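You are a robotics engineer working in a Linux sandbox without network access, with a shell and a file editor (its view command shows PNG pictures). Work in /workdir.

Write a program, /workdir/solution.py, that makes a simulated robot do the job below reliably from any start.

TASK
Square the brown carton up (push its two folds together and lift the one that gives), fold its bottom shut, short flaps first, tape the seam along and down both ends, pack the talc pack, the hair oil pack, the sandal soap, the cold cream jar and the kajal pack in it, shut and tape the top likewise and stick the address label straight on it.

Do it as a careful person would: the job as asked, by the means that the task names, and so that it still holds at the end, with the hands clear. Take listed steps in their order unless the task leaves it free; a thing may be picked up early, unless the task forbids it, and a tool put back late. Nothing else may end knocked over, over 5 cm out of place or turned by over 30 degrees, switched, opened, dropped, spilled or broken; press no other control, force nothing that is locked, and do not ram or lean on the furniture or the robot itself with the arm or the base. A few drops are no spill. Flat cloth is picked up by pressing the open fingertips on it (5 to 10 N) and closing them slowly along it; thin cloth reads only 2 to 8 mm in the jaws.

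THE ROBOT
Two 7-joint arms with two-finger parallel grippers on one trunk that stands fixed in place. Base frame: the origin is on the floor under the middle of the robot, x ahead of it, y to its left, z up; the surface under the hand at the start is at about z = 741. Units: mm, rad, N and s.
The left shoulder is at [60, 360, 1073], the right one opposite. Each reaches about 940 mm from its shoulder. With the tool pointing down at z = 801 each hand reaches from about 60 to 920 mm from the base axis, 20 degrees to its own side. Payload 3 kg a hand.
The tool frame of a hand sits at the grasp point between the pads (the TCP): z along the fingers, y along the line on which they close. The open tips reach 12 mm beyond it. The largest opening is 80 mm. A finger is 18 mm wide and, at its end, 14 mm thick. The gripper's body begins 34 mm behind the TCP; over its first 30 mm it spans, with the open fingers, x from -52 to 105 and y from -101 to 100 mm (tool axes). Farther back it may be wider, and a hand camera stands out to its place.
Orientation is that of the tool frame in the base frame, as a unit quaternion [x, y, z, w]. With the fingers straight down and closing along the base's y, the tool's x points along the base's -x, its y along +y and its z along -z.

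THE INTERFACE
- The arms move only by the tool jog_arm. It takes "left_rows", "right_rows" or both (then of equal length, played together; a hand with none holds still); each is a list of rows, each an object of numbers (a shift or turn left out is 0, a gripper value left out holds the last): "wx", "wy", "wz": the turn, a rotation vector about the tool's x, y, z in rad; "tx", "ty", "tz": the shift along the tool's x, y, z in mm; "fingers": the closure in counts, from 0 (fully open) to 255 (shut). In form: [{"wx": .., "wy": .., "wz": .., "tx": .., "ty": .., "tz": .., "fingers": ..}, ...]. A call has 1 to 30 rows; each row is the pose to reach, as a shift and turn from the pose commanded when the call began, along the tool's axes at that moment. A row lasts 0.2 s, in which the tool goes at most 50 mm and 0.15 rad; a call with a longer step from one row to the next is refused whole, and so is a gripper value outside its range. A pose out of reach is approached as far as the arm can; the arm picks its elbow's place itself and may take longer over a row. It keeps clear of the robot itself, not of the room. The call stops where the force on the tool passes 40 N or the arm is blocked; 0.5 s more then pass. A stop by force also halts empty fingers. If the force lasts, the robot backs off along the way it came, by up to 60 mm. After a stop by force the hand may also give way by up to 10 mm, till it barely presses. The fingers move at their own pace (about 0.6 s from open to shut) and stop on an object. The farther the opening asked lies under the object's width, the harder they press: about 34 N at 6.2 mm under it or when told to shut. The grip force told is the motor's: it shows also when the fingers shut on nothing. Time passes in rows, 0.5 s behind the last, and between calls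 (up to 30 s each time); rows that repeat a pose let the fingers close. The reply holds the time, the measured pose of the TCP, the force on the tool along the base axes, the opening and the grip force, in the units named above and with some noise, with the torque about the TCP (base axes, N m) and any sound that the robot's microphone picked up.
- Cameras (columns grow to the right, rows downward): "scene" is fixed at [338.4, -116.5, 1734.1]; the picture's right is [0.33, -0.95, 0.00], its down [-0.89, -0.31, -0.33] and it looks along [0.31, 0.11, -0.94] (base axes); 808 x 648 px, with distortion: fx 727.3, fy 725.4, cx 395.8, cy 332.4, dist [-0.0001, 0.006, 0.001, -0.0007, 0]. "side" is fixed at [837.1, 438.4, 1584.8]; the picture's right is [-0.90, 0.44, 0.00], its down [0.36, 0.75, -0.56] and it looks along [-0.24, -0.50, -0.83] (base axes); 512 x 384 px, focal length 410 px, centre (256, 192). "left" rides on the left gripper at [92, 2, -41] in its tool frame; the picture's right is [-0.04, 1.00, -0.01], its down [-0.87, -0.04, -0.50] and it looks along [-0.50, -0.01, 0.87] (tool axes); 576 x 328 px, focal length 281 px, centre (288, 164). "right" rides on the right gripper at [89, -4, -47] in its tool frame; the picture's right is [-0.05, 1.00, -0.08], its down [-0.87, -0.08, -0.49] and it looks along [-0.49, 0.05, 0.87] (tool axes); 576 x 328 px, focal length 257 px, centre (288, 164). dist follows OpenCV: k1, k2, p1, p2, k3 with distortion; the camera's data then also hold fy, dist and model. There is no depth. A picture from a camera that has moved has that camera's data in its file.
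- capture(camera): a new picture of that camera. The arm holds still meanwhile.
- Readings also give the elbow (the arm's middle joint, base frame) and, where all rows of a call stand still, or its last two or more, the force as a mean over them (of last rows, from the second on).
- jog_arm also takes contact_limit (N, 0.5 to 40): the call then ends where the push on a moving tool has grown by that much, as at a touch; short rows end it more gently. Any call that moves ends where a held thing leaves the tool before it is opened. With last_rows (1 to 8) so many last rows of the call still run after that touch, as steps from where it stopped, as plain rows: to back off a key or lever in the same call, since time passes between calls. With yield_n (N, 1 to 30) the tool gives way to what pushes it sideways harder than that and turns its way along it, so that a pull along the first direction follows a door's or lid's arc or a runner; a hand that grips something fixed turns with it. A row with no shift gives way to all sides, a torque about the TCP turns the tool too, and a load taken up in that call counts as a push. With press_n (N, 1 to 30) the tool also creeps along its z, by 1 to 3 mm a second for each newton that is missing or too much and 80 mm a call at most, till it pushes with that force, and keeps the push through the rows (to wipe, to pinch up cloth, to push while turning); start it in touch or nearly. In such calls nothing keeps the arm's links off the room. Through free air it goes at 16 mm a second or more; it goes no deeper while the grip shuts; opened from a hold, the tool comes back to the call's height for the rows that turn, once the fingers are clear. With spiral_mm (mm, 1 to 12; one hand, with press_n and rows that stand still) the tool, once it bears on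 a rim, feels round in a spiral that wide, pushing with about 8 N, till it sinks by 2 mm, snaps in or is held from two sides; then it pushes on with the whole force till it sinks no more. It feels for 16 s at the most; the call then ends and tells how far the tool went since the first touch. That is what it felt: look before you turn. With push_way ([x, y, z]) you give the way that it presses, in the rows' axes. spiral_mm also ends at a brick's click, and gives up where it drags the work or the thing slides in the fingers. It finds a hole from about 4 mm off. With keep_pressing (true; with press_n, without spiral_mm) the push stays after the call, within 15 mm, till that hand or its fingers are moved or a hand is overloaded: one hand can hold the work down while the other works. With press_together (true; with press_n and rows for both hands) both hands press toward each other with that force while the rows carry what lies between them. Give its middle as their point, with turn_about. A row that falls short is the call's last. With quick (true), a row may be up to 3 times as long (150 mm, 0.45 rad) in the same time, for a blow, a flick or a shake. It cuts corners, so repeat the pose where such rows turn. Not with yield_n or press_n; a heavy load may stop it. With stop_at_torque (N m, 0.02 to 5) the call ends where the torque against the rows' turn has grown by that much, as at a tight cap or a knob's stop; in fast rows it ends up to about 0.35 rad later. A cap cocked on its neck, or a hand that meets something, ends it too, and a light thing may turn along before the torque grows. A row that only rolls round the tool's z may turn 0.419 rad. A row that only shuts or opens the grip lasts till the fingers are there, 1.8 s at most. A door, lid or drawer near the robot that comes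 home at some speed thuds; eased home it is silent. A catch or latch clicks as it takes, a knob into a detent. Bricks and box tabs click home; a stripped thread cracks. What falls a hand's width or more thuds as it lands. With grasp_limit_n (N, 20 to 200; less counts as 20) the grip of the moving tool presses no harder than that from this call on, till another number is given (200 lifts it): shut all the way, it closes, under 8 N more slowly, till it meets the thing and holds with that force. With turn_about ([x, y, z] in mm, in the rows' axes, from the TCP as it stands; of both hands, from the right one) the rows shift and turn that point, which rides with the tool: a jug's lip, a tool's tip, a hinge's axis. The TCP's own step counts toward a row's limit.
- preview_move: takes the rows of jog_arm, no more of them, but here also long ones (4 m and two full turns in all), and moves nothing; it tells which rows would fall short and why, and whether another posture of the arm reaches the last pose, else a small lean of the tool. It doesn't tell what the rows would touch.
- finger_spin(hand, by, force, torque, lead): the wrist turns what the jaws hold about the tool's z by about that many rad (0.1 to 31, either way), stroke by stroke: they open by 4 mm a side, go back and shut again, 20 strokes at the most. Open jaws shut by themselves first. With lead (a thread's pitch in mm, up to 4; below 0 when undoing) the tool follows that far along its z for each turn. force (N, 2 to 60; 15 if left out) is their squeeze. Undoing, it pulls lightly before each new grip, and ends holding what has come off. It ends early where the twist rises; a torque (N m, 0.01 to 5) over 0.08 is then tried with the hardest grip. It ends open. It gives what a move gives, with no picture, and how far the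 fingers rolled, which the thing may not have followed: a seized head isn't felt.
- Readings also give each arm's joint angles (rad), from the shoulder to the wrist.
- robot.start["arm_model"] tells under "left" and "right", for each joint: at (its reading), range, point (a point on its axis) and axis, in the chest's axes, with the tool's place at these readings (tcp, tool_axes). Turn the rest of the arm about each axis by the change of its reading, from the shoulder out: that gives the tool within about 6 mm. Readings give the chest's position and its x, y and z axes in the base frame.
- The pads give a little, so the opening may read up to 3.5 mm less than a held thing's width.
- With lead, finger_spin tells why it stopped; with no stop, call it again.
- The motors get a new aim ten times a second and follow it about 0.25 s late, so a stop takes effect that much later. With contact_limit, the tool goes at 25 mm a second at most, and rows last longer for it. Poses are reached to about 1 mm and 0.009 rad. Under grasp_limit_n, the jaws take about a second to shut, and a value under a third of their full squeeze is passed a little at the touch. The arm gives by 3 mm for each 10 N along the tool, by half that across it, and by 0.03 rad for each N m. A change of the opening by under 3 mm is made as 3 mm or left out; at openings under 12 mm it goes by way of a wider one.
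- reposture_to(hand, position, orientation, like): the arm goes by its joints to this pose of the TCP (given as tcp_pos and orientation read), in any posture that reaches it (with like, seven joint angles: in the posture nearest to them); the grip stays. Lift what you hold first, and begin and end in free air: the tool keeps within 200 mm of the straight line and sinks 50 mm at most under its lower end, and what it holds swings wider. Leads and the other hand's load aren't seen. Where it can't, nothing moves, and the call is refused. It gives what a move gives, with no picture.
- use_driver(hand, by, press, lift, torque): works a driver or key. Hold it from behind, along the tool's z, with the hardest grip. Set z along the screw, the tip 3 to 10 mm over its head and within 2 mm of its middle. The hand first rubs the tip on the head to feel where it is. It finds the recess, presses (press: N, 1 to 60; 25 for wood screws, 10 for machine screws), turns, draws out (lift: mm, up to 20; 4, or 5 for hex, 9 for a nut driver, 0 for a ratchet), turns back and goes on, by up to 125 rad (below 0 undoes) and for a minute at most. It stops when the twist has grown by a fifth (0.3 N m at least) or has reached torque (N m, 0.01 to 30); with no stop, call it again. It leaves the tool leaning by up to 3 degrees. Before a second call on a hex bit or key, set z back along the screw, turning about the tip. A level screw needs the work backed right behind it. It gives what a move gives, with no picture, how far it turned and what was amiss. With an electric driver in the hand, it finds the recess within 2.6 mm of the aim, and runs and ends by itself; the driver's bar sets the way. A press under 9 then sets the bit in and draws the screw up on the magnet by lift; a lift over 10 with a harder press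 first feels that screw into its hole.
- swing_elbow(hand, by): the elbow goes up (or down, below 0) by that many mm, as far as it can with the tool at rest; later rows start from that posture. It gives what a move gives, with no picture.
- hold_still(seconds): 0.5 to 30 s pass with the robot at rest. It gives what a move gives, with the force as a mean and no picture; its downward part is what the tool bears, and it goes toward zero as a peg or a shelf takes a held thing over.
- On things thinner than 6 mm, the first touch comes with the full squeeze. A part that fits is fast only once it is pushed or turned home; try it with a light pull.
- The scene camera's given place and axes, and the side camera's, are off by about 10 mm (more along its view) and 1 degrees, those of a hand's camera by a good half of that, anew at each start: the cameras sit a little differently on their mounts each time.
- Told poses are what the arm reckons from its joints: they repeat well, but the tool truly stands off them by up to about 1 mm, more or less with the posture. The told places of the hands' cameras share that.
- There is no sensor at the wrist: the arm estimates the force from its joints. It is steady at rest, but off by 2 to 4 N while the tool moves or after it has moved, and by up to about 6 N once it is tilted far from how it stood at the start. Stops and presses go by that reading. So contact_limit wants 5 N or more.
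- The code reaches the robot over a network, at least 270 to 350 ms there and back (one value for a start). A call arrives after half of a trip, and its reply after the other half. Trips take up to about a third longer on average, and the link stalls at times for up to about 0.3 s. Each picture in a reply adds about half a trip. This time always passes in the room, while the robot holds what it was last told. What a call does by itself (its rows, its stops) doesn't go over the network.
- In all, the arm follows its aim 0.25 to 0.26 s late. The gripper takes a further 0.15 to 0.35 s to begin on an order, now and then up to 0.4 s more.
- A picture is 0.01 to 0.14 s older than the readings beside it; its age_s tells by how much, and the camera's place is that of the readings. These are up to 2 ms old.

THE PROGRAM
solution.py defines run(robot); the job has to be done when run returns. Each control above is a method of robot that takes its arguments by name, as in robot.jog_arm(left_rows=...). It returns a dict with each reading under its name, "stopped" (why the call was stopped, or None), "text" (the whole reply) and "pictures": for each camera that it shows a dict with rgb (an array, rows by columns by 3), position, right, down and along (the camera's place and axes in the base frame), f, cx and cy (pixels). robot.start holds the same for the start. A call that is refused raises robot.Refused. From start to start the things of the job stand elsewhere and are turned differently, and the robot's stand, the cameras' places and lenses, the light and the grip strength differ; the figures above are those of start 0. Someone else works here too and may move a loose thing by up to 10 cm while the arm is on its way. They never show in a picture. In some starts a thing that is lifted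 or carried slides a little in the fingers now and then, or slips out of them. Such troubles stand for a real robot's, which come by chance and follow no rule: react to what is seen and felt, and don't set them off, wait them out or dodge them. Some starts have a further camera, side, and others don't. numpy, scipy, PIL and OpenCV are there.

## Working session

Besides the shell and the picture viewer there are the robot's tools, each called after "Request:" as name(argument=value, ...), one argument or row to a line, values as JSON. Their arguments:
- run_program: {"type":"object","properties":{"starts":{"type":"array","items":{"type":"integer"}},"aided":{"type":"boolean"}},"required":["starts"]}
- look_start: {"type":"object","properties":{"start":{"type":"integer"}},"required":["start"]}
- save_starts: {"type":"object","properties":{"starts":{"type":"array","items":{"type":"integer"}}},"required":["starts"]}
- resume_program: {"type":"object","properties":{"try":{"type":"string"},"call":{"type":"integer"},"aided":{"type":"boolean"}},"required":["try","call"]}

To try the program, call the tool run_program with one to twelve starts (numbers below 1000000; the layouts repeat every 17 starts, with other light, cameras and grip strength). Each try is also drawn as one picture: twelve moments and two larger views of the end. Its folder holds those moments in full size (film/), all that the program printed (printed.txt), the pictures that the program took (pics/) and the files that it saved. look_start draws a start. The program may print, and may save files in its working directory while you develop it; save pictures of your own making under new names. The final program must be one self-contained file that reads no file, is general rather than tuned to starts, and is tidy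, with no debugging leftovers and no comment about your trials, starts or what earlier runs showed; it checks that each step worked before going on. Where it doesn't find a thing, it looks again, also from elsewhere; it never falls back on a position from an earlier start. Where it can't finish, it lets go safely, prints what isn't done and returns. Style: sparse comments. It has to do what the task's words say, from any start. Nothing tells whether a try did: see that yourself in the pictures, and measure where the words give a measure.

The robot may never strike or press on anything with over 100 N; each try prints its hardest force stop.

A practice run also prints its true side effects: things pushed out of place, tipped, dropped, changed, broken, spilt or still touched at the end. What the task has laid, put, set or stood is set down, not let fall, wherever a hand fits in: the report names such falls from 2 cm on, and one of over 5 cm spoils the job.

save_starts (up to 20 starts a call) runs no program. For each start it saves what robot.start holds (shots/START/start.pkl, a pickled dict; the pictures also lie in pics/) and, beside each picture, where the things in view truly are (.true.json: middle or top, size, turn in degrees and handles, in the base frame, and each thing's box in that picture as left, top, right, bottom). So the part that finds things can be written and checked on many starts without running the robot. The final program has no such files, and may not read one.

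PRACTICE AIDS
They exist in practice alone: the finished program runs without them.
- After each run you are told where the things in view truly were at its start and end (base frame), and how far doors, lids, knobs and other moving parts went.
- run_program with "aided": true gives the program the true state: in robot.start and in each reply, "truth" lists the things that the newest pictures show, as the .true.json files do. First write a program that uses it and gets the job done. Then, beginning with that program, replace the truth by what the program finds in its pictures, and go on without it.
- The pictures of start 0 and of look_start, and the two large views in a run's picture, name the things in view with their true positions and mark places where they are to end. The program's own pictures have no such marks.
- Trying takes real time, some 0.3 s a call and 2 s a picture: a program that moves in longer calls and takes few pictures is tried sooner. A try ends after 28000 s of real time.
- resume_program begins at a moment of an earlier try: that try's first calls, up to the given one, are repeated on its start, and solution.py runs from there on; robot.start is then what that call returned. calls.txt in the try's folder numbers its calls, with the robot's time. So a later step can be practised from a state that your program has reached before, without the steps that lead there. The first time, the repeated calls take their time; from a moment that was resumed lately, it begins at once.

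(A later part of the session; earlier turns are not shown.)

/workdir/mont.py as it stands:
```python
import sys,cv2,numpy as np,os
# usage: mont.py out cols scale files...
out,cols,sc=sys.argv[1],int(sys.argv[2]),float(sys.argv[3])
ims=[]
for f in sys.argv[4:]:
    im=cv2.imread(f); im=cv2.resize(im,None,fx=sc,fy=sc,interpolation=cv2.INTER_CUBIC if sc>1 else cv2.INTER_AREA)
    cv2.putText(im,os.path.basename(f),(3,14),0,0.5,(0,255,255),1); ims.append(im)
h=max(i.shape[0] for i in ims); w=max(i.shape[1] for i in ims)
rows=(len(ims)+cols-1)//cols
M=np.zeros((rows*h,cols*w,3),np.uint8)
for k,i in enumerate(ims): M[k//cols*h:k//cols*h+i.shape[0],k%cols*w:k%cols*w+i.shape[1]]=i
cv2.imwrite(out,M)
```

```bash
cd /workdir && cat src/g_goods.py dev.py solution.py
```

```text
# ---------------------------------------------------------------- the goods

TALC, OIL, SOAP, JAR, KAJAL = GOODS = ("talc pack", "hair oil pack", "sandal soap", "cold cream jar", "kajal pack")
PACKING = [(22, 0)]
SHIFTING = [(0, 0), (16, 0), (32, 0), (44, 0), (0, 13), (0, -13), (24, 13), (24, -13)]
FARTHEST = 880.0


def hold_on(size, yaw, lean, roll=0):
    """The tool in a thing's frame, closing across it and leaning back from the camera's side."""
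    height = max(size[2] - 2 - 6 * bool(roll), 17.0 + (size[1] / 2 + 22) * abs(sin(roll)))
    ahead = max(lean - 22, 0) / 2 * (size[0] > 1.2 * size[1])
    return flat_pose(0, 0, 0, yaw) @ pose((ahead, 0, height), rot(EX, roll) @ rot(EY, -lean) @ aim(-EZ, EX))


class Planner:
    """Finds how a hand gets at a good among the other loose and the fixed things."""

    def __init__(self, arms, on_table, loose, fixed):
        self.arms, self.on_table, self.loose, self.fixed = arms, on_table, loose, fixed
        self.later = self

    def foresee(self, carton):
        """Plans with the carton as it will stand, and returns room round the goods that it would shut off."""
        self.later, room = Planner(self.arms, self.on_table, self.loose, {**self.fixed, "carton": carton}), []
        for name, thing in self.loose.items():
            alone = Planner(self.arms, self.on_table, {name: thing}, self.later.fixed)
            beyond = np.linalg.norm((thing.T[:3, 3] - self.arms.chain["left"].shoulder)[:2]) > 872 and thing.T[1, 3] < 70
            if beyond and not alone.holds(name, thing.T, HANDS, SHIFTING, 9):
                room.append(Block(pose(thing.T[:3, 3] - 80 * EY), (120, 200, 100)))
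        return room

    def others(self, name):
        return [b for n, b in self.loose.items() if n != name] + sum(self.fixed.values(), [])

    def holds(self, name, T, hands, slants, slack=0.0):
        """The hands and holds that reach the thing within slack of T and keep clear of all else, the easiest first."""
        size, others, found = self.loose[name].size, [b.grown(slack) for b in self.others(name)], []
        for hand, (lean, roll), yaw in product(hands, slants, range(0, 360, 20 if name == JAR else 180)):
            chain, tool = self.arms.chain[hand], T @ hold_on(size, yaw, lean, roll)
            if chain.span(tool) < 702 - 1.5 * slack:
                room = clearance(outline(chain, tool, size[1] + 16), others)
                if room >= 3:
                    cost = max(chain.span(tool), 620) / 10 + lean / 10 + abs(roll) / 3 - min(room, 15)
                    found.append((cost, hand, (yaw, lean, roll)))
        return [f[1:] for f in sorted(found)]

    def packing_hold(self, name, T, slack=0.0):
        holds = (hold_on(self.loose[name].size, *how) for _, how in self.holds(name, T, ["right"], PACKING, slack))
        return next((hold for hold in holds if self.arms.reaches("right", [T @ hold], 0.05 + slack / 60)), None)

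    def spots(self, name, barred, apart):
        """Free places for the thing, the nearest first."""
        thing, others = self.loose[name], self.others(name)
        places = sorted(product(range(520, 880, 20), range(-100, 400, 20)), key=lambda p: np.hypot(*(p - thing.T[:2, 3])))
        for (x, y), yaw in product(places, (0,) if name == JAR else (25, 0, 45, -25, -60)):
            spot = Block(flat_pose(x, y, thing.T[2, 3], yaw), thing.size)
            points = spot.footprint()
            if (points[:, 0].max() < FARTHEST and self.on_table(points) and clearance(points, barred) > 12
                    and clearance(points, others) > apart):
                yield spot.T

    def shift(self, name, barred):
        """A hand, its holds and a place; unless it only has to leave the barred room, one that it can be packed from."""
        thing, others = self.loose[name], self.others(name)
        holds = [(hand, hold_on(thing.size, *how), hold_on(thing.size, *how[:2]))
                 for hand, how in self.holds(name, thing.T, HANDS, SHIFTING)[:8]]
        holds = [h for h in holds if self.arms.reaches(h[0], [thing.T @ h[1]])]
        for choosy, apart in product((True, False) if barred else (True,), (30, 12) if holds else ()):
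            for spot in self.spots(name, barred, apart):
                if choosy and self.later.packing_hold(name, spot, 5) is None:
                    continue
                turns = [spot @ flat_pose(0, 0, 0, yaw) for yaw in range(0, 360, 30 if name == JAR else 180)]
                for (hand, hold, down), T in product(holds, sorted(turns, key=lambda T: gap(T, thing.T)[1])):
                    chain = self.arms.chain[hand]
                    if (chain.span(T @ down) < 685 and clearance(outline(chain, T @ down, thing.size[1] + 16), others) > 7
                            and gap(T, thing.T)[1] < 2.6 and self.arms.reaches(hand, [thing.T @ hold, T @ down])):
                        return hand, hold, down, T
        return None

    def touches(self, name):
        """Hands, poses and openings that put one pad's edge on the thing's top; a bare fingertip's edge has no grip."""
        thing, found = self.loose[name], []
        for roll, yaw, side, lean, within in product((14, 21, 28), range(0, 360, 15), (1, -1), (0, 10, -10), (24, 17, 11)):
            opening = min(40.0, (thing.size[2] - 4) / sin(roll) - 18)
            edge = min(thing.size[:2] / 2 / (np.abs(rot(EZ, yaw * (name != JAR))[:2, 0]) + 1e-6))
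            hold = (flat_pose(0, 0, thing.size[2], yaw) @ pose((edge - within, 0, 0), rot(EY, roll) @ aim(-EZ, side * EY))
                    @ pose(R=rot(EY, lean)) @ pose((8 * np.sign(lean), side * opening / 2, -12)))
            for hand, chain in self.arms.chain.items():
                if chain.span(thing.T @ hold) < 704:
                    rest = outline(chain, thing.T @ hold, opening, [side])
                    room = min(clearance(rest, self.others(name) + [thing]), rest[:, 2].min() - thing.T[2, 3])
                    if room > 3:
                        found.append((roll / 4 + abs(lean) / 4 - within / 2 - min(room, 8), yaw, hand, hold, opening))
        return [f[1:] for f in sorted(found, key=lambda f: f[0])]

    def draw(self, name):
        """A touch, and a place that it draws the thing to and where that can be gripped."""
        thing, others, touches = self.loose[name], self.others(name), self.touches(name)
        near, far = min(clearance(thing.footprint(), others), 9) - 1, max(thing.footprint()[:, 0].max(), FARTHEST)
        for grips in ((["right"], PACKING), (HANDS, SHIFTING[:3]), (HANDS, SHIFTING)):
            for distance, course in product(range(20, 170, 15), range(0, 360, 15)):
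                way = [shifted(thing.T, d * rot(EZ, course)[:, 0]) for d in np.linspace(0, distance, 6)]
                swept = [Block(T, thing.size).footprint() for T in way]
                if (swept[-1][:, 0].max() > far or clearance(np.vstack(swept), others) < near
                        or not self.on_table(way[-1][None, :3, 3]) or not self.holds(name, way[-1], *grips, 9)):
                    continue
                for yaw, hand, hold, opening in touches:
                    if (abs(wrap(heading(thing.T[:, 0]) + yaw - course)) < 50
                            and all(clearance(outline(self.arms.chain[hand], T @ hold, opening), others) > 3 for T in way)
                            and self.arms.reaches(hand, [way[0] @ hold, way[-1] @ hold])):
                        return hand, hold, opening, way[-1]
        return None


class Goods:
    def __init__(self, arms, eyes):
        self.arms, self.eyes, self.loose = arms, eyes, eyes.goods
        self.plan = Planner(arms, eyes.on_table, eyes.goods, eyes.fixed)

    def hover(self, name, hand, hold, then, opening):
        """Looks at the thing from just before that hold; False if it isn't where it was."""
        arms, was = self.arms, self.loose[name]
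        arms.rest(HANDS[hand == "left"])
        before = was.T @ pose((0, 0, 60)) @ hold @ pose((0, 0, -60))
        arms.bring(hand, [before, was.T @ hold] + then, opening)
        arms.go({hand: before})
        moved, turned = gap(was.T, self.eyes.good(name, hand).T)
        return moved < 8 and turned < 0.15

    def pick(self, name, hand, hold, then):
        arms = self.arms
        if not self.hover(name, hand, hold, then, self.loose[name].size[1] + 16):
            return False
        thing = self.loose[name]
        arms.go({hand: shifted(thing.T @ hold, 45 * EZ)}, step=25)
        if not arms.move({hand: thing.T @ hold}, step=5, contact_limit=8):
            if abs(arms.grip(hand, 0, grasp_limit_n=20) - thing.size[1] + 1) < 6:
                arms.move({hand: shifted(thing.T @ hold, 12 * EZ)}, step=3, holding=True)
                if arms.width(hand) > 10:
                    return True
        arms.grip(hand, thing.size[1] + 16)
        return False

    def shift(self, name, hand, hold, down, spot):
        arms = self.arms
        if self.pick(name, hand, hold, [spot @ down]):
            thing = self.loose[name]
            for height in range(12, 220, 14):
                way = [shifted(blend(thing.T, spot, s), height * EZ) for s in np.linspace(0, 1, 16)]
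                swept = [outline(arms.chain[hand], T @ H, thing.size[1]) for T in way for H in (hold, down)]
                if clearance(np.vstack(swept + [Block(T, thing.size).footprint() for T in way]), self.plan.others(name)) > 10:
                    break
            arms.go({hand: [way[0] @ hold, way[-1] @ down, shifted(spot @ down, 14 * EZ)]}, step=20, turn=0.09)
            arms.move({hand: spot @ down}, step=3, contact_limit=7)
            arms.grip(hand, thing.size[1] + 16)
            arms.go({hand: shifted(spot @ down, 60 * EZ)}, step=20)
            self.loose[name] = Block(spot, thing.size)

    def draw(self, name, hand, hold, opening, spot):
        arms = self.arms
        if self.hover(name, hand, hold, [spot @ hold], opening):
            thing = self.loose[name]
            arms.go({hand: shifted(thing.T @ hold, 30 * EZ)}, step=20)
            arms.move({hand: shifted(thing.T @ hold, -5 * EZ)}, step=2, contact_limit=5)
            arms.move({hand: shifted(arms.cmd[hand], spot[:3, 3] - thing.T[:3, 3])}, step=5, press_n=6,
                      push_way=(-arms.cmd[hand][2, :3]).tolist()); print('   drawn to', spot[:2, 3])
            arms.go({hand: shifted(arms.cmd[hand], 60 * EZ) @ pose((0, 0, -60))}, step=20)
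            self.loose[name] = Block(spot, thing.size)
            self.eyes.good(name, hand)

    def move(self, name, barred):
        plan = self.plan.shift(name, barred)
        if plan:
            self.shift(name, *plan)
        elif not self.plan.holds(name, self.loose[name].T, HANDS, SHIFTING[:1], 9):
            plan = self.plan.draw(name)
            if plan:
                self.draw(name, *plan)
        return bool(plan)

    def ease(self, name, barred):
        """One step toward having the thing where it is wanted: moves it, or else a neighbour."""
        thing = self.loose[name]
        if self.move(name, barred):
            return
        around = Block(pose(thing.T[:3, 3] - 50 * EX), (300, 230, 100))
        for other in sorted(set(self.loose) - {name}, key=lambda n: gap(self.loose[n].T, thing.T)[0]):
            if clearance(self.loose[other].footprint(), [around]) < 0 and self.move(other, barred + [around]):
                return
        raise Failed(f"no hand gets at the {name}")

    def make_room(self, zone, barred):
        for _ in range(14):
            inside = [n for n, b in self.loose.items() if clearance(b.footprint(), zone) < 0]
            if not inside:
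                return
            self.ease(max(inside, key=lambda n: bool(self.plan.holds(n, self.loose[n].T, HANDS, SHIFTING))), zone + barred)
        raise Failed("the goods can't be moved off the place for the carton")

    def pack(self, name, carton, place, roll):
        """Lays the thing across the carton; the hand, which barely fits, rolls to reach toward an end."""
        arms = self.arms
        inside = pose(place, rot(EX, roll) @ rot(EY, -PACKING[0][0]) @ aim(-EZ, EX))
        for _ in range(9):
            hold = self.plan.packing_hold(name, self.loose[name].T)
            if hold is None:
                self.ease(name, [])
            elif self.pick(name, "right", hold, []):
                thing = self.loose.pop(name)
                arms.bring("right", [carton.K @ inside], step=22, turn=0.09)
                arms.go({"right": shifted(carton.K @ inside, 170 * EZ)}, step=22)
                K = carton.K = self.eyes.box(carton.K, name)
                goal = K @ inside
                arms.go({"right": shifted(goal, 85 * EZ)}, step=22)
                why = arms.move({"right": goal}, step=5, contact_limit=12); print('   placed', name, bool(why), gap(arms.cmd['right'], goal)[0], arms.force('right'), arms.joints('right'))
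                arms.grip("right", arms.width("right") + 8)
                arms.go({"right": shifted(arms.cmd["right"], 14 * K[:3, :3] @ rot(EX, roll)[:, 2])}, step=4)
                arms.go({"right": shifted(arms.cmd["right"], 170 * EZ)}, step=20)
                return thing
        raise Failed(f"the {name} can't be picked up")

    def widen(self, K):
        """Opens the fingers between the packs, to make a bed for the next."""
        arms = self.arms
        low = K @ pose((14, 5, 47), rot(EY, -26) @ aim(-EZ, EX))
        arms.go({"right": [shifted(low, 150 * EZ), shifted(low, 90 * EZ)]}, step=25, opening=0)
        why = arms.move({"right": low}, step=5, contact_limit=12); print('   widen', bool(why))
        arms.go({"right": [arms.cmd["right"]] * 12}, opening=np.linspace(15, 68, 12))
        arms.grip("right", 55)
        arms.go({"right": shifted(low, 180 * EZ)}, step=20)
import glob, time, pickle, os, json
for _f in sorted(glob.glob('/workdir/src/*.py')):
    exec(compile(open(_f).read(), _f, 'exec'))
np.set_printoptions(precision=1, suppress=True, linewidth=200)
STD = ('stops so far','taken','time_s','left_','right_','chest','left joints','right joints')
def extra(r):
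    return ' | '.join(l for l in r['text'].split('\n') if not l.startswith(STD)).replace('the force on the tool changed by as much as was asked; the commanded pose now lies on the row\'s line, as far along as the tool got','touch')
class Log:
    """Prints a line for each call."""
    def __init__(s, robot, quiet=False):
        s.r = robot; s.start = robot.start;
        if 'arm_model' not in s.start: s.start = {**s.start, 'arm_model': pickle.load(open('/workdir/shots/0/start.pkl','rb'))['arm_model']}
        if 'left_tcp_pos' not in s.start: s.start = {**s.start, **robot.hold_still(seconds=0.5)}
        s.Refused = robot.Refused; s.n = 0; s.T = {}; s.quiet = quiet; s.trace=None; s.frame=np.eye(4)
        s.note(robot.start)
    def note(s, r):
        s.seen = [t['name'] for t in r.get('truth') or []]
        for t in r.get('truth') or []: s.T[t['name']] = t
    def __getattr__(s, name):
        f = getattr(s.r, name)
        def g(**k):
            r = f(**k); s.n += 1; s.note(r)
            hs = [h for h in HANDS if h+'_rows' in k or k.get('hand') == h] or ([] if name == 'capture' else HANDS)
            if s.trace and name!='capture' and s.trace[0]<=s.n<=s.trace[1]: s.line(r)
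            if s.quiet==2 or s.quiet and not extra(r): return r
            if name == 'preview_move': print(f'  [{s.n}] preview', r['text']); return r
            print(f"  [{s.n}] {r.get('time_s')} {name} {k.get('camera','')}", *[f"{h[0].upper()} {np.array(r[h+'_tcp_pos'])} F{np.array(r[h+'_force'])} w{r[h+'_grip_width']}" for h in hs], 'STOP' if r['stopped'] else '', extra(r), flush=True)
            return r
        return g
    def line(s, r):
        B,a,fl=true_box(s); Fi=inv(s.frame); f=lambda v:' '.join(f'{x:.0f}' for x in v)
        o=[f'[{s.n}]']+[f"{h[0].upper()} {f(apply(Fi,r[h+'_tcp_pos']))} F {f(Fi[:3,:3]@r[h+'_force'])} |" for h in HANDS]+[f'a={a:.0f}']
        if B is not None: B=Fi@B; o+=[f(B[:3,3]),f'yaw{heading(B[:3,0]):.0f} xz{deg(np.arcsin(B[2,0])):.0f} zz{deg(np.arcsin(np.clip(B[2,2],-1,1))):.0f}']
        if s.__dict__.get('q'): o+=[' '.join(f'{x:.1f}' for x in r[s.q+'_joint angles'])]
        print(*o,' '.join(f'{k}{v}' for k,v in sorted(fl.items()) if abs(v)>1 and not (k[1]=='b' and v>87)),'STOP' if r['stopped'] else '',*re.findall(r"heard: (.*)", r["text"]),flush=True)
    def wall(s):
        for n in s.seen:
            if n.endswith('wall'): return 180-s.T[n]['now'] if 'back' in n else s.T[n]['now']
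    def carton(s, *more):
        o = []
        for n in s.seen:
            t = s.T[n]
            if 'now' in t: o.append(f"{''.join(w[0] for w in n.split()[2:])}={t['now']:.0f}")
            elif n in ('brown carton',) or 'tape' in n or n in more: o.append(f"[{n} {t.get('centre', t.get('top'))} yaw {t.get('yaw')} tilt {t.get('tilt')} {t.get('handles','')}]")
        print('   truth:', *o)
def load(png):
    d = json.load(open(png[:-4]+'.json')); d['rgb'] = cv2.imread(png)[..., ::-1]
    return View(d, png[:-4].split('_')[-1])
def save(name, rgb): cv2.imwrite(name, np.ascontiguousarray(rgb[..., ::-1]))
def planimg(v, F, x0, x1, y0, y1, s=3, g=20):
    """x to the right, y up"""
    im = np.ascontiguousarray(v.plan(F, np.arange(x0, x1, 1/s), np.arange(y1, y0, -1/s))[0].transpose(1,0,2))
    for x in range(int(np.ceil(x0/g))*g, int(x1), g):
        cv2.putText(im, str(x), (int((x-x0)*s)-8, 10), 0, 0.33, (255,255,0), 1)
        for y in range(int(np.ceil(y0/g))*g, int(y1), g):
            cv2.circle(im, (int((x-x0)*s), int((y1-y)*s)), 1, (0,255,255), -1)
    for y in range(int(np.ceil(y0/g))*g, int(y1), g): cv2.putText(im, str(y), (0, int((y1-y)*s)+4), 0, 0.33, (255,255,0), 1)
    return im
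def mount(robot, A, h):
    return inv(pose(robot.start[h+'_tcp_pos'], Rotation.from_quat(robot.start[h+'_orientation']).as_matrix())) @ View(robot.start['pictures'][h]).T
def campose(Tc, at, d, up, dist):
    z = unit(d); dn = -unit(np.array(up)-z*(z@np.array(up)))
    return pose(np.array(at) - z*dist, np.column_stack([np.cross(dn,z),dn,z])) @ inv(Tc)

class Fake:
    Refused=ValueError
    def __init__(s,i): s.start=pickle.load(open(f'/workdir/shots/{i}/start.pkl','rb'))
def truth0(i):
    T={}
    for f in glob.glob(f'/workdir/shots/{(i+17)%34}/pics/*.true.json')+glob.glob(f'/workdir/shots/{i%34}/pics/*.true.json'):
        for t in json.load(open(f))['things']: T[t['name']]=t
    if 'label feeder' not in T:
        l=T['address label']; T['label feeder']=dict(centre=list(apply(flat_pose(*l['centre'],l['yaw']+90),(26,0,-38))),yaw=l['yaw'],size=[120,118,75])
    return T
def postures(C, poses, n=60, seed=0):
    rng=np.random.default_rng(seed); out=[]
    for _ in range(n):
        q=rng.uniform(C.low*.7,C.high*.7); q[0]*=.6; q[2]*=.7
        q,m=C.solve(poses[0],q,60)
        if m>1: continue
        for k in range(8): q,m=C.solve(poses[0],q)
        qe,room=C.follow(q,poses)
        out.append((room,q,qe,C.forward(q)[1][3],C.forward(qe)[1][3]))
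    return sorted(out,key=lambda o:-o[0])
def repo(A,h,poses):
    o=[o for o in postures(A.chain[h],poses,40) if min(o[3][2],o[4][2])>1090]
    q0=A.joints(h)
    o.sort(key=lambda o:-min(o[0],.4)+.03*np.abs(o[1]-q0).sum())
    T=poses[0]
    r=A.call('reposture_to',hand=h,position=T[:3,3].tolist(),orientation=Rotation.from_matrix(T[:3,:3]).as_quat().tolist(),like=o[0][1].tolist())
    A.cmd[h]=T
    print('   posture',round(o[0][0],2),o[0][1],'got',A.joints(h))
def repo(A,h,poses,zmin=1090,n=40):
    C=A.chain[h]
    o=[o for o in postures(C,poses,n) if min(o[3][2],o[4][2])>zmin]
    q0=A.joints(h)
    o.sort(key=lambda o:-min(o[0],.4)+.03*np.abs(o[1]-q0).sum())
    goto_q(A,h,o[0][1],poses[0])
    print('   posture',round(o[0][0],2),o[0][1],'got',A.joints(h))
def goto_q(A,h,q1,T1,depth=0):
    C=A.chain[h]
    try:
        A.call('reposture_to',hand=h,position=T1[:3,3].tolist(),orientation=Rotation.from_matrix(T1[:3,:3]).as_quat().tolist(),like=q1.tolist())
        A.cmd[h]=T1
    except A.robot.Refused as e:
        print('   refused',depth,e)
        if depth>2: raise
        qm=(A.joints(h)+q1)/2
        Tm=C.forward(qm)[0]; print('   mid was at',Tm[:3,3])
        Tm[:3,3]=(A.cmd[h][:3,3]+T1[:3,3])/2+(0,0,40)
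        qm,miss=C.solve(Tm,qm,40)
        goto_q(A,h,qm,C.forward(qm)[0],depth+1); goto_q(A,h,q1,T1,depth+1)
def true_box(robot):
    """Frame at the middle of the tube: x to the left wall, y front to back, z bottom to top; wall angle; flap angles."""
    T={n:robot.T[n] for n in robot.seen}; a=robot.wall()
    if a is None: a=getattr(robot,'_a',90) if '_a' in robot.__dict__ else 90
    robot.__dict__['_a']=a
    d=np.array([-np.cos(rad(a)),np.sin(rad(a)),0]); n=np.array([d[1],-d[0],0])
    C={'front':-75*d-2*EY,'back':75*d+2*EY,'left':110*EX+2*n,'right':-110*EX-2*n}
    N={'front':-EY,'back':EY,'left':n,'right':-n}
    P,Q,fl=[],[],{}
    for w,c in C.items():
        t=T.get('brown carton' if w=='front' else f'brown carton {w} wall')
        if t: P.append(c);Q.append(t['centre'])
        for e,s in (('top',1),('bottom',-1)):
            t=T.get(f'brown carton {w} {e} flap')
            if t:
                p=c+s*EZ*(48 if w in('front','back') else 44); P+=[p,p+38*(s*EZ*np.cos(rad(t['now']))-N[w]*np.sin(rad(t['now'])))]; Q+=[t['pivot'],t['centre']]; fl[w[0]+e[0]]=round(t['now'])
    if len(P)<3: return None,a,fl
    P,Q=np.array(P),np.array(Q); R=Rotation.align_vectors(Q-Q.mean(0),P-P.mean(0))[0].as_matrix()
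    return pose(Q.mean(0)-R@P.mean(0),R),a,fl
def say(robot,A,*w):
    B,a,fl=true_box(robot)
    print(*w,'L',A.force('left'),'R',A.force('right'),f'a={a:.0f}',*(() if B is None else (B[:3,3].round().astype(int),f'yaw{heading(B[:3,0]):.0f} xz{deg(np.arcsin(B[2,0])):.0f} zz{deg(np.arcsin(B[2,2])):.0f}')),' '.join(f'{k}{v}' for k,v in sorted(fl.items()) if v),flush=True)

class TrueEyes:
    """Stands in for the vision while the moves are worked out."""
    def __init__(s, arms): s.arms=arms; s.r=arms.robot; s.table=s.r.T['brown carton']['foot_top_z'][0] if 'brown carton' in s.r.T else None
    def stock(s,i):
        T=truth0(i); s.goods={n:s.block(T[n]) for n in GOODS}
        s.fixed={'feeder':[s.block(T['label feeder']),Block(s.block(T['address label']).T,(80,118,77))]}
    def block(s,t): return Block(flat_pose(*t['centre'][:2],s.table,t['yaw']),t['size'])
    def on_table(s,P): return P[:,0].min()>570 and P[:,1].max()<300 and P[:,0].max()<900
    def good(s,name,hand):
        s.arms.call('capture',camera=hand); b=s.block(s.r.T[name]); was=s.goods[name]
        y=heading(was.T[:,0]); b.T=flat_pose(*b.T[:3,3],y if name==JAR else y+wrap(heading(b.T[:,0])-y,180))
        print('   good',name,hand,b.T[:2,3],round(heading(b.T[:,0])),s.r.n); s.goods[name]=b; return b
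    def flat(s):
        A=s.arms
        if A.cmd['right'][2,3]<900: A.go({'right':shifted(A.cmd['right'],(0,0,230))})
        A.call('capture',camera='right')
        if 'brown carton' not in s.r.seen: A.call('capture',camera='side')
        t=s.r.T['brown carton']; F=flat_pose(*t['centre'][:2],s.table,t['yaw']+90)@pose((0,-75,0)); print('flat',F[:2,3],round(heading(F[:,0]))); return F
    def gun(s,near):
        A=s.arms
        A.bring('right',[pose((660,-600,s.table+320),DOWN)] if near is None else [pose((min(near[0,3]-70,700),near[1,3],s.table+320),DOWN)]); A.call('capture',camera='right')
        if 'red tape gun' not in s.r.seen: print('gun not seen',s.r.seen); return near
        t=s.r.T['red tape gun']; print('gun',t['handles'][0],t['yaw']); return flat_pose(*t['handles'][0],t['yaw'])
    def box(s,near,*w):
        s.arms.call('capture',camera='scene'); B,a,fl=true_box(s.r)
        K=flat_pose(*B[:2,3],s.table,heading(near[:,0])+wrap(heading(B[:,0])-heading(near[:,1]),180)); o=inv(near)@K
        print(*w,f'[{s.r.n}] a={a:.0f} yaw {heading(K[:,0]):.0f} off',o[:2,3],round(heading(o[:,0]),1),*[f'{k}{v}' for k,v in sorted(fl.items()) if abs(v)>1 and not (k[1]=='b' and v>87)]); return K

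def rooms(make, hands=HANDS, Ws=((635,-280,748),(680,-280,730)), w=8):
    A=Arms(Fake(0)); o=[]
    for h in hands:
        for W in Ws:
            way=make(flat_pose(*W,w)); way=[x[h] if isinstance(x,dict) else x for x in way]
            q,r=A.chain[h].posture([A.above(h,way[0])]+way,A.joints(h)); o.append(f'{h[0]}{r:.2f}(q7 {q[6]:.1f})')
    return ' '.join(o)
import sys; sys.path.insert(0,'/workdir')
from dev import *
def run(robot):
    robot = Log(robot, 2); A = Arms(robot); E=TrueEyes(A); E.table=733; E.stock(13); C=Carton(A,E); G=Gun(A,E); P=Goods(A,E)
    W=flat_pose(665,-280,E.table,8); robot.frame=W
    E.goods[TALC].T=flat_pose(740,0,733,-7); E.goods[KAJAL].T=flat_pose(780,240,733,-25)
    def where():
        A.call('capture',camera='right')
        print('   ',*[f"{n[:4]} {apply(inv(C.K),robot.T[n]['centre']).round()} {wrap(robot.T[n]['yaw']-heading(C.K[:,0]),180):.0f} t{robot.T[n]['tilt']}" for n in GOODS if n not in P.loose])
    try:
        C.K=E.box(W,'short'); E.fixed['carton']=C.blocks()
        for name,*at in ((TALC,(8,-36,58),-20),(OIL,(9,33,62),18),(SOAP,(8,5,47),0),(JAR,(15,6,68),2),(KAJAL,(8,-53,77),-22)):
            P.pack(name,C,*at); C.K=E.box(C.K,'after'); where()
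            if name==OIL: P.widen(C.K); C.K=E.box(C.K,'after'); where()
        robot.trace=(robot.n+6,robot.n+40); robot.frame=C.K
        C.shut(UPRIGHT,True); C.K=E.box(C.K,'shut')
    except Failed as e: print('FAILED',robot.n,e,extra(A.last))
```

```bash
cd /workdir && cat runs/063_start13/printed.txt | cut -c1-220; tail -60 runs/063_start13/calls.txt | cut -c1-120; ls runs/063_start13 runs/063_start13/pics | head -60
```

```text
short [1] a=87 yaw 2 off [ 2.9 -2.8] -5.5 bt-38 ft-38 lt-37
   good talc pack right [740.   0.] -7 7
talc pack [15] a=87 yaw 2 off [0.  0.1] -0.0 bt-38 ft-38 lt-37 rt-36
   placed talc pack False 0.0 [-0.8  1.1 -1.3] [-0.4  0.7  0.5  2.  -1.5  0.6 -1.9]
after [21] a=87 yaw 2 off [-0.  0.] 0.0 bt-38 ft-38 lt-37 rt-36
    talc [  8. -49.  21.] -0 t0
   good hair oil pack right [584.  14.] 125 26
hair oil pack [35] a=87 yaw 2 off [-0.  -0.1] 0.0 bt-38 ft-38 lt-37 rt-36
   placed hair oil pack False 0.0 [-1.9 -0.3  1.1] [-0.9  1.1  0.9  2.  -1.5  0.3 -2.1]
after [41] a=87 yaw 3 off [4.4 0.5] 0.8 bt-38 ft-38 lt-37 rt-36
    talc [  8. -49.  21.] -0 t0 hair [ 6. 40. 24.] -0 t0
   widen False
after [48] a=87 yaw 4 off [3.  0.6] 0.5 bt-38 ft-38 lt-37 rt-36
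    talc [  8. -69.  21.] -1 t0 hair [ 5. 70. 24.] 1 t0
   good sandal soap right [597. 115.] 62 53
sandal soap [61] a=87 yaw 4 off [0. 0.] -0.0 bt-38 ft-38 lt-37 rt-36
   placed sandal soap False 0.0 [-0.4  0.8  1.3] [-0.8  1.   0.8  2.  -1.6  0.5 -2. ]
after [67] a=87 yaw 4 off [0. 0.] 0.0 bt-38 ft-38 lt-37 rt-36
    talc [  8. -69.  21.] -1 t0 hair [ 5. 70. 24.] 1 t0 sand [ 8.  5. 16.] 0 t0
   good cold cream jar right [683. 210.] -65 73
cold cream jar [82] a=87 yaw 4 off [0. 0.] 0.0 bt-38 ft-38 lt-37 rt-36
   placed cold cream jar False 0.0 [-1.2  0.4 -0.2] [-0.7  0.8  0.7  2.  -1.4  0.4 -2.1]
after [88] a=87 yaw 4 off [0. 0.] 0.0 bt-38 ft-38 lt-37 rt-36
    talc [  8. -69.  21.] -1 t0 hair [ 5. 70. 24.] 1 t0 sand [ 8.  5. 16.] 0 t0 cold [16.  8. 47.] 79 t0
   good kajal pack left [780. 240.] -25 96
   good kajal pack right [680. 180.] 25 111
kajal pack [119] a=87 yaw 4 off [0.1 0.1] -0.0 bt-38 ft-38 lt-37 rt-36
   placed kajal pack False 0.0 [-1.   1.6  0.6] [ 0.2  0.6 -0.2  2.  -1.1  0.3 -2.1]
after [125] a=87 yaw 4 off [0.  0.1] 0.0 bt-38 ft-38 lt-37 rt-36
    talc [  8. -69.  21.] -1 t0 hair [ 5. 69. 24.] 1 t0 sand [ 8.  5. 16.] 0 t0 cold [16.  8. 47.] 79 t0 kaja [  9. -56.  45.] -1 t0
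[132] L -79 101 125 F -0 11 20 | R -82 -98 119 F -2 -8 10 | a=87 -0 -1 50 yaw96 xz-0 zz90 bt-47 lt82 rt104 
[133] L -50 98 130 F 2 3 14 | R -51 -97 134 F -1 -7 32 | a=87 -2 0 50 yaw100 xz0 zz90 bt12 lt96 rt88 
[134] L -73 96 124 F -5 5 16 | R -74 -100 121 F -2 -12 13 | a=88 1 1 50 yaw100 xz-0 zz90 bt-30 lt97 rt99 
[135] L -76 144 124 F -2 -1 3 | R -76 -143 124 F -2 -2 5 | a=88 1 2 50 yaw100 xz-0 zz90 bt-14 lt56 rt55 
[136] L -48 98 131 F -1 7 13 | R -49 -98 130 F 2 -7 15 | a=88 23 3 50 yaw103 xz-0 zz90 bt-10 lt100 rt98 
[137] L -27 100 126 F -12 14 18 | R -24 -99 129 F -1 -8 32 | a=87 20 -1 50 yaw104 xz0 zz90 bt37 lt98 rt90 
[138] L -49 97 131 F -2 5 14 | R -48 -101 131 F -2 -11 19 | a=87 26 -2 50 yaw103 xz-0 zz90 bt-2 lt103 rt96 
[139] L -52 144 134 F -2 -1 3 | R -51 -144 134 F -1 -2 4 | a=87 26 -1 50 yaw102 xz-0 zz90 bt-3 lt59 rt55 
[140] L -25 96 132 F -4 1 13 | R -25 -96 131 F -0 -3 16 | a=87 52 9 50 yaw99 xz0 zz90 bt-3 lt98 rt99 
[141] L -11 94 113 F -11 3 22 | R -9 -97 105 F -3 -4 11 | a=87 59 2 50 yaw91 xz-0 zz90 bt20 lt88 rt103 
[142] L -17 94 131 F 1 -2 14 | R -16 -95 130 F -2 -3 19 | a=87 64 1 50 yaw91 xz-0 zz90 bt6 lt97 rt97 
[143] L -20 144 135 F -2 -1 4 | R -20 -144 135 F -0 -2 5 | a=87 65 2 50 yaw90 xz-0 zz90 bt5 lt60 rt87 
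[144] L 74 96 119 F -3 3 11 | R 74 -98 118 F -3 -4 11 | a=87 64 -2 50 yaw92 xz-0 zz90 bt5 ft-38 lt104 rt102 
[145] L 51 95 131 F -7 5 17 | R 53 -97 132 F -12 -4 30 | a=87 72 -2 50 yaw93 xz0 zz90 bt5 lt94 rt88 
[146] L 74 96 122 F -0 1 12 | R 74 -97 121 F 3 -5 12 | a=87 65 -2 50 yaw92 xz0 zz90 bt5 ft-38 lt102 rt101 
[147] L 76 144 124 F -3 -1 3 | R 75 -144 124 F -1 -2 4 | a=87 61 -1 50 yaw92 xz0 zz90 bt4 ft-38 lt60 rt87 
[148] L 49 95 131 F -6 4 12 | R 51 -97 130 F -5 -2 16 | a=87 57 -2 50 yaw93 xz-0 zz90 bt-3 lt102 rt98 
[149] L 26 95 127 F -4 3 18 | R 28 -97 129 F -4 -4 32 | a=87 63 -2 50 yaw92 xz0 zz90 bt-3 lt95 rt88 
[150] L 51 96 132 F 0 2 13 | R 51 -97 132 F -0 -3 18 | a=87 57 -2 50 yaw91 xz-0 zz90 bt-3 lt102 rt98 
[151] L 51 144 135 F -1 -1 3 | R 51 -144 135 F -2 -1 5 | a=87 54 -2 50 yaw91 xz0 zz90 bt-3 ft-38 lt60 rt60 
[152] L 25 96 132 F -3 3 13 | R 26 -96 131 F -2 -4 17 | a=87 40 2 50 yaw90 xz0 zz90 bt-3 lt100 rt99 
[153] L 9 96 105 F -1 1 9 | R 9 -96 105 F 2 -2 12 | a=87 43 2 50 yaw90 xz0 zz90 bt-3 lt106 rt105 
[154] L 18 95 131 F -2 1 15 | R 19 -96 130 F -1 -1 20 | a=87 42 2 50 yaw90 xz-0 zz90 bt-3 lt98 rt98 
[155] L 19 145 135 F -1 -1 4 | R 19 -144 135 F -1 1 5 | a=87 38 3 50 yaw91 xz-0 zz90 bt-3 lt62 rt61 
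[156] L -0 83 201 F -1 1 4 | R -0 -82 201 F -0 -1 6 | a=87 38 3 50 yaw91 xz-0 zz90 bt-3 ft-38 lt62 rt61 
[157] L 1 79 186 F -2 -0 7 | R 2 -81 185 F 0 -1 14 | a=87 38 3 50 yaw91 xz0 zz90 bt-2 ft-38 lt62 rt61 STOP
FAILED 157 a move was stopped: stopped in row 9 (right hand): the force on the tool passed its limit at 44 N (the readings are from after the stop); the commanded pose is now the measured one stopped in row 9 (right hand
347 800.5 s jog_arm
348 802.4 s jog_arm
349 804.0 s jog_arm
350 807.4 s jog_arm
351 809.2 s jog_arm
352 810.6 s jog_arm
353 812.3 s jog_arm
354 814.6 s jog_arm
355 817.7 s reposture_to
356 818.8 s jog_arm
357 822.6 s reposture_to
358 824.5 s jog_arm
359 826.4 s jog_arm
360 826.8 s capture
361 828.5 s jog_arm
362 831.1 s jog_arm
363 833.4 s jog_arm
364 835.1 s jog_arm
365 838.8 s jog_arm
366 844.3 s jog_arm
367 846.1 s jog_arm
368 846.5 s capture
369 848.4 s jog_arm
370 852.6 s jog_arm
371 854.1 s jog_arm
372 855.8 s jog_arm
373 858.5 s jog_arm
374 858.9 s capture
375 859.4 s capture
376 863.8 s jog_arm
377 865.2 s jog_arm
378 871.5 s reposture_to
379 873.2 s jog_arm
380 875.2 s jog_arm
381 881.3 s jog_arm
382 887.0 s jog_arm
383 890.0 s jog_arm
384 892.2 s jog_arm
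385 896.6 s jog_arm
386 901.5 s jog_arm
387 904.3 s jog_arm
388 906.6 s jog_arm
389 910.6 s jog_arm
390 917.4 s jog_arm
391 920.9 s jog_arm
392 923.1 s jog_arm
393 930.2 s jog_arm
394 935.8 s jog_arm
395 938.7 s jog_arm
396 941.0 s jog_arm
397 945.4 s jog_arm
398 950.3 s jog_arm
399 953.2 s jog_arm
400 955.4 s jog_arm
401 959.4 s jog_arm
402 966.6 s jog_arm
403 970.2 s jog_arm
404 972.5 s jog_arm
405 975.3 s jog_arm
406 977.9 s jog_arm
runs/063_start13:
calls.txt
film
film.png
pics
printed.txt
solution.py

runs/063_start13/pics:
305_left.json
305_left.png
306_scene.json
306_scene.png
312_right.json
312_right.png
321_scene.json
321_scene.png
327_scene.json
327_scene.png
328_right.json
328_right.png
332_right.json
332_right.png
341_scene.json
341_scene.png
347_scene.json
347_scene.png
348_right.json
348_right.png
354_scene.json
354_scene.png
355_right.json
355_right.png
359_right.json
359_right.png
367_scene.json
367_scene.png
373_scene.json
373_scene.png
374_right.json
374_right.png
379_right.json
379_right.png
388_scene.json
388_scene.png
394_scene.json
394_scene.png
395_right.json
395_right.png
402_left.json
402_left.png
418_right.json
418_right.png
426_scene.json
426_scene.png
432_scene.json
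432_scene.png
433_right.json
433_right.png
```

View /workdir/runs/063_start13/film.png

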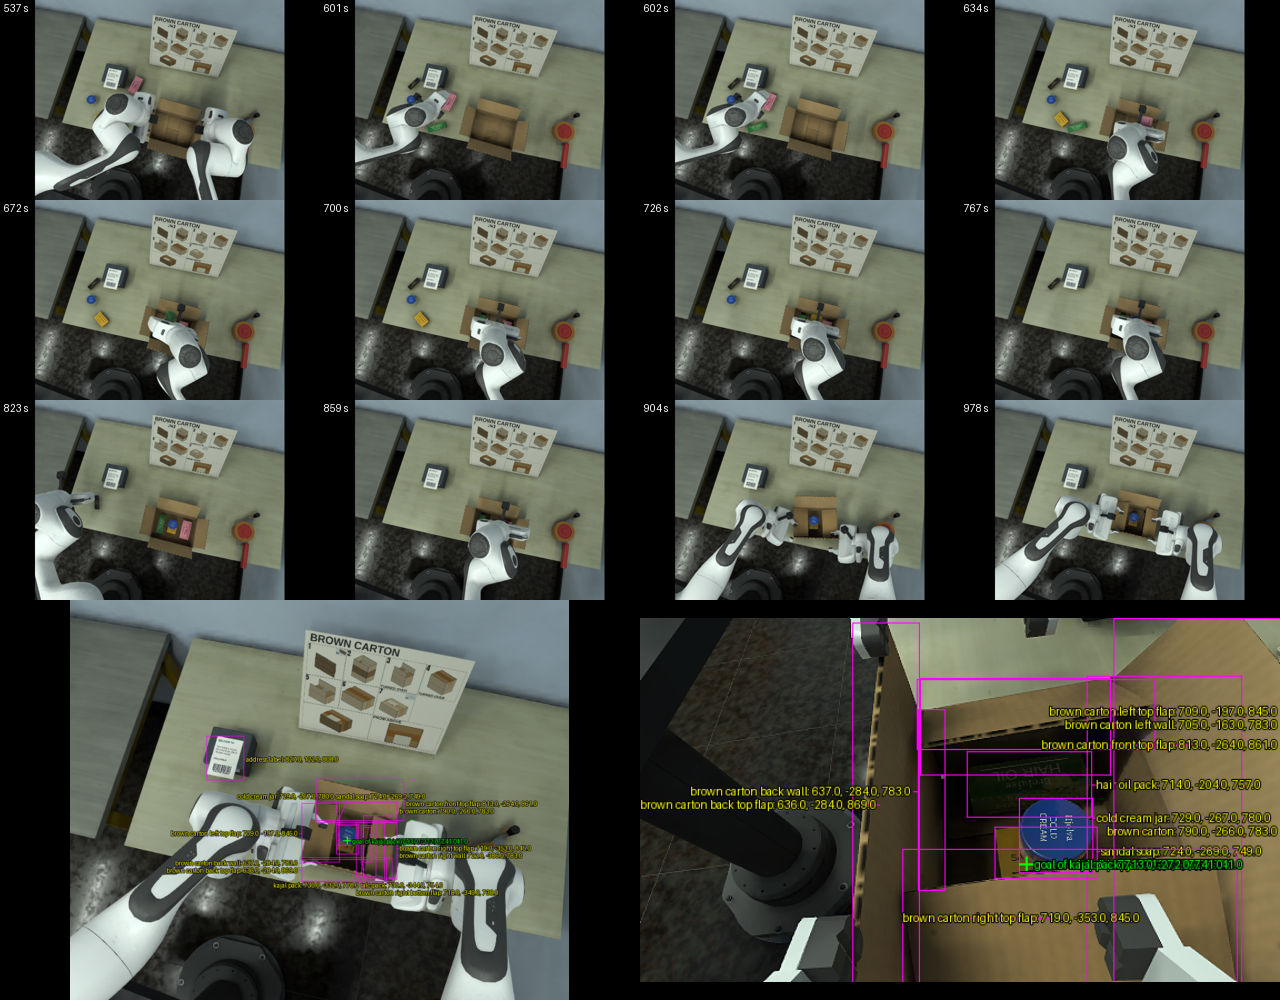

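```bash
cd /workdir && python3 mont.py v/a.png 2 1 runs/063_start13/pics/432_scene.png runs/063_start13/pics/433_right.png
```

```text
(no output)
```

View /workdir/v/a.png

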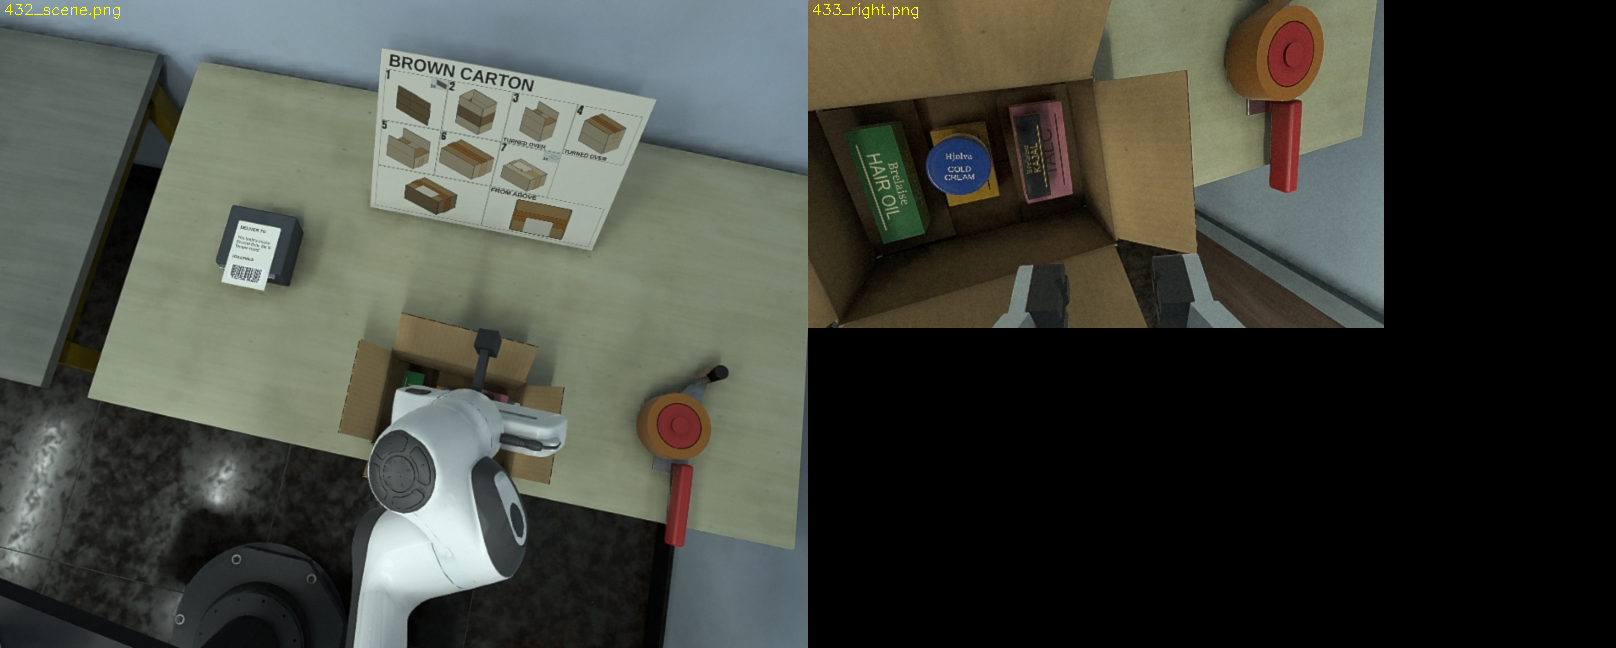

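```bash
cd /workdir && cat runs/047_start13/solution.py; grep -n "^\[" runs/047_start13/printed.txt | tail -26 | cut -c1-200; cat runs/052_start13/solution.py; head -30 runs/052_start13/printed.txt | cut -c1-200
```

```text
import sys; sys.path.insert(0,'/workdir')
from dev import *
def run(robot):
    robot = Log(robot, 2); A = Arms(robot); E=TrueEyes(A); E.table=733; C=Carton(A,E); G=Gun(A,E)
    W=flat_pose(665,-290,E.table,8)
    try:
        A.call('capture',camera='side')
        F=flat_pose(674.1,-329.4,733,7)
        goal=W@pose((0,-120,0)); robot.frame=goal; robot.trace=(12,32)
        C.square(F,goal)
        assert robot.wall()>65
        K=goal@pose((0,50,0)); robot.frame=W
        C.stand(K,W); C.K=E.box(W,'stands')
        assert robot.wall()>85
        C.shut(INVERTED,False); C.K=E.box(C.K,'shut')
    except Failed as e: print('FAILED',robot.n,e,extra(A.last))
1:[12] L 8 273 14 F 0 15 1 | R 1 -66 86 F 2 -14 6 | a=26 5 85 36 yaw89 xz-0 zz0  
2:[13] L 1 214 15 F -0 8 -0 | R -0 -70 150 F 1 -5 4 | a=60 2 52 70 yaw90 xz2 zz-0  
3:[14] L 0 201 15 F 1 7 1 | R 1 -49 166 F 2 -5 6 | a=75 2 56 79 yaw90 xz2 zz-0  
4:[15] L 0 201 15 F 1 8 1 | R 1 -12 172 F 1 -4 6 | a=100 2 62 81 yaw90 xz2 zz0  
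5:[16] L -2 393 297 F -0 0 -0 | R 1 -9 172 F 2 -2 7 | a=99 1 62 78 yaw91 xz-0 zz-0  
6:[17] L -2 393 296 F -0 0 -0 | R -0 42 161 F 1 -3 3 | a=115 0 94 72 yaw90 xz-0 zz0  
7:[18] L -2 393 296 F -1 0 -1 | R -1 88 137 F 0 -2 4 | a=132 0 122 60 yaw90 xz-0 zz0  
8:[19] L -2 393 296 F -1 0 0 | R -0 -23 172 F 1 -0 4 | a=87 0 68 79 yaw90 xz0 zz0  
9:[20] L -1 393 296 F -1 0 0 | R -1 -84 207 F 1 -1 2 | a=75 0 52 76 yaw90 xz-0 zz0  
10:[21] L -3 275 317 F 0 -0 -1 | R -0 -204 207 F 1 -1 2 | a=75 0 -68 76 yaw90 xz-0 zz0  
11:[22] L -11 99 318 F -1 1 3 | R -0 -204 207 F -0 -1 2 | a=75 0 -68 76 yaw90 xz-0 zz-0  
12:[23] L -11 99 318 F -1 -1 3 | R -13 -200 318 F 1 -1 0 | a=75 0 -68 76 yaw90 xz-0 zz-0  
13:[24] L -11 99 318 F -2 1 3 | R -15 -222 318 F -1 -1 3 | a=75 0 -68 76 yaw90 xz-0 zz-0  
14:[25] L -2 87 197 F -1 -0 3 | R -1 -228 196 F -0 -2 4 | a=75 0 -68 76 yaw90 xz-0 zz-0  
15:[26] L -2 82 102 F -2 0 3 | R -1 -222 102 F 1 -1 5 | a=75 0 -68 76 yaw90 xz-0 zz-0  
16:[27] L -1 57 103 F -3 12 6 | R -1 -198 104 F 2 -10 8 | a=88 1 -69 79 yaw91 xz0 zz-0  
17:[28] L -1 57 175 F -2 8 1 | R -2 -197 176 F -1 -10 3 | a=90 1 -70 151 yaw90 xz0 zz-0  
18:[29] L 13 94 175 F -3 9 2 | R 11 -160 175 F 0 -10 4 | a=91 -5 -33 156 yaw90 xz0 zz-49  
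19:[30] L 24 127 176 F -1 8 2 | R 22 -127 176 F 0 -11 3 | a=91 -2 -0 173 yaw89 xz0 zz-90  
20:[31] L 23 127 126 F -2 8 6 | R 22 -128 127 F -1 -11 9 | a=91 -2 -1 124 yaw89 xz-0 zz-90  
21:[32] L 22 167 147 F -3 -1 3 | R 23 -168 146 F 1 -3 4 | a=91 -2 -0 124 yaw89 xz-0 zz-90  
import sys; sys.path.insert(0,'/workdir')
from dev import *
def run(robot):
    robot = Log(robot, 2); A = Arms(robot); E=TrueEyes(A); E.table=733; C=Carton(A,E); G=Gun(A,E)
    W=flat_pose(665,-290,E.table,8); robot.frame=W; robot.trace=(7,12)
    C.K=E.box(W); G.G=flat_pose(W[0,3]+50,W[1,3]-410,E.table+29,5)
    try:
        C.slide(flat_pose(650,-280,733,82),INVERTED); C.K=E.box(C.K,'slid')
        G.shift(flat_pose(650,-690,762,5)); print('parked',robot.n)
        G.tape(C.K@pose((0,0,INVERTED))); E.box(C.K,'taped')
    except Failed as e: print('FAILED',robot.n,e,extra(A.last))
[1] L [-2.4 -1.   2.8] R [ 0.6 -3.3  4. ] a=89 [ 665 -289  857] yaw97 xz-0 zz-90 bb48 fb47 lb88 rb88
     off [0.2 1.1] -0.7
[7] L 74 169 183 F -2 -0 1 | R -73 -167 186 F -1 -3 3 | a=89 0 1 124 yaw89 xz-0 zz-90 bb48 fb47 lb88 rb88 
[8] L 67 146 153 F -2 -0 3 | R -67 -143 157 F -0 -1 4 | a=89 0 1 124 yaw89 xz0 zz-90 fb47 lb88 rb88 
[9] L 61 121 153 F 1 3 1 | R -61 -119 156 F -2 -3 3 | a=89 0 1 124 yaw89 xz-0 zz-90 fb47 lb88 rb88 
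[10] L -90 113 154 F -0 1 2 | R 61 -88 156 F -0 -4 1 | a=87 -14 13 124 yaw165 xz-0 zz-90 bb47 fb46 lb89 rb89 
[11] L -102 152 193 F -1 0 1 | R 73 -127 196 F -1 -3 3 | a=87 -14 13 124 yaw165 xz-0 zz-90 bb47 fb46 lb89 rb89 
slid [12] L [-1.   0.2  0.8] R [-0.2 -2.8  3.5] a=87 [ 649 -279  857] yaw173 xz-0 zz-90 bb47 fb46 lb89 rb89
     off [0.4 1. ] 1.2
gun not seen ['brown carton', 'talc pack', 'brown carton inside', 'hair oil pack', 'sandal soap', 'cold cream jar', 'kajal pack', 'address label', 'brown carton left bottom flap', 'brown carton left w
parked 24
gun not seen ['brown carton', 'talc pack', 'brown carton inside', 'hair oil pack', 'sandal soap', 'cold cream jar', 'kajal pack', 'address label', 'brown carton left bottom flap', 'brown carton left w
   straddle [-0.3  0.1 15.6]
   tape -50 13.0 0 [ 5. -2.  1.] [  -0.6 -120.4  -51.1]
   tape -29 13.0 1 [ 5. -2.  1.] [  -0.1 -118.8  -29.7]
   tape -9 13.0 2 [ 4. -2.  3.] [  -0.1 -118.5   -9.8]
   tape -102 0.8 3 [ 1. -2.  7.] [   1.  -100.7   13.6]
   tape -82 0.8 4 [ 1. -0.  8.] [  0.8 -79.8  13.4]
   tape -61 0.8 5 [-0. -1.  8.] [  0.7 -60.   13.4]
   tape -41 0.8 6 [-1. -2.  9.] [  0.5 -39.3  13.3]
   anchor [-4.3  0.6 14.8]
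   tape -20 0.8 7 [ 1. -1.  8.] [  0.8 -18.8  13.2]
   tape 0 0.8 8 [ 1. -1. 10.] [ 0.2  1.7 13.5]
   tape 20 0.8 10 [ 1. -2. 10.] [ 0.7 21.  13.5]
   tape 41 0.8 11 [-0. -0. 11.] [ 0.3 41.1 13.4]
   tape 61 0.8 12 [ 1. -1. 12.] [ 0.9 61.  13.6]
   tape 82 0.8 13 [ 2. -2. 12.] [-0.5 79.9 13.7]
   tape 102 0.8 14 [-0. -2. 10.] [ 0.2 99.9 13.9]
   tape -10 4.0 15 [-6. -0.  1.] [ -0.2 125.  -11.7]
   tape -30 4.0 16 [-4. -1.  1.] [ -0.2 124.5 -31.8]
```

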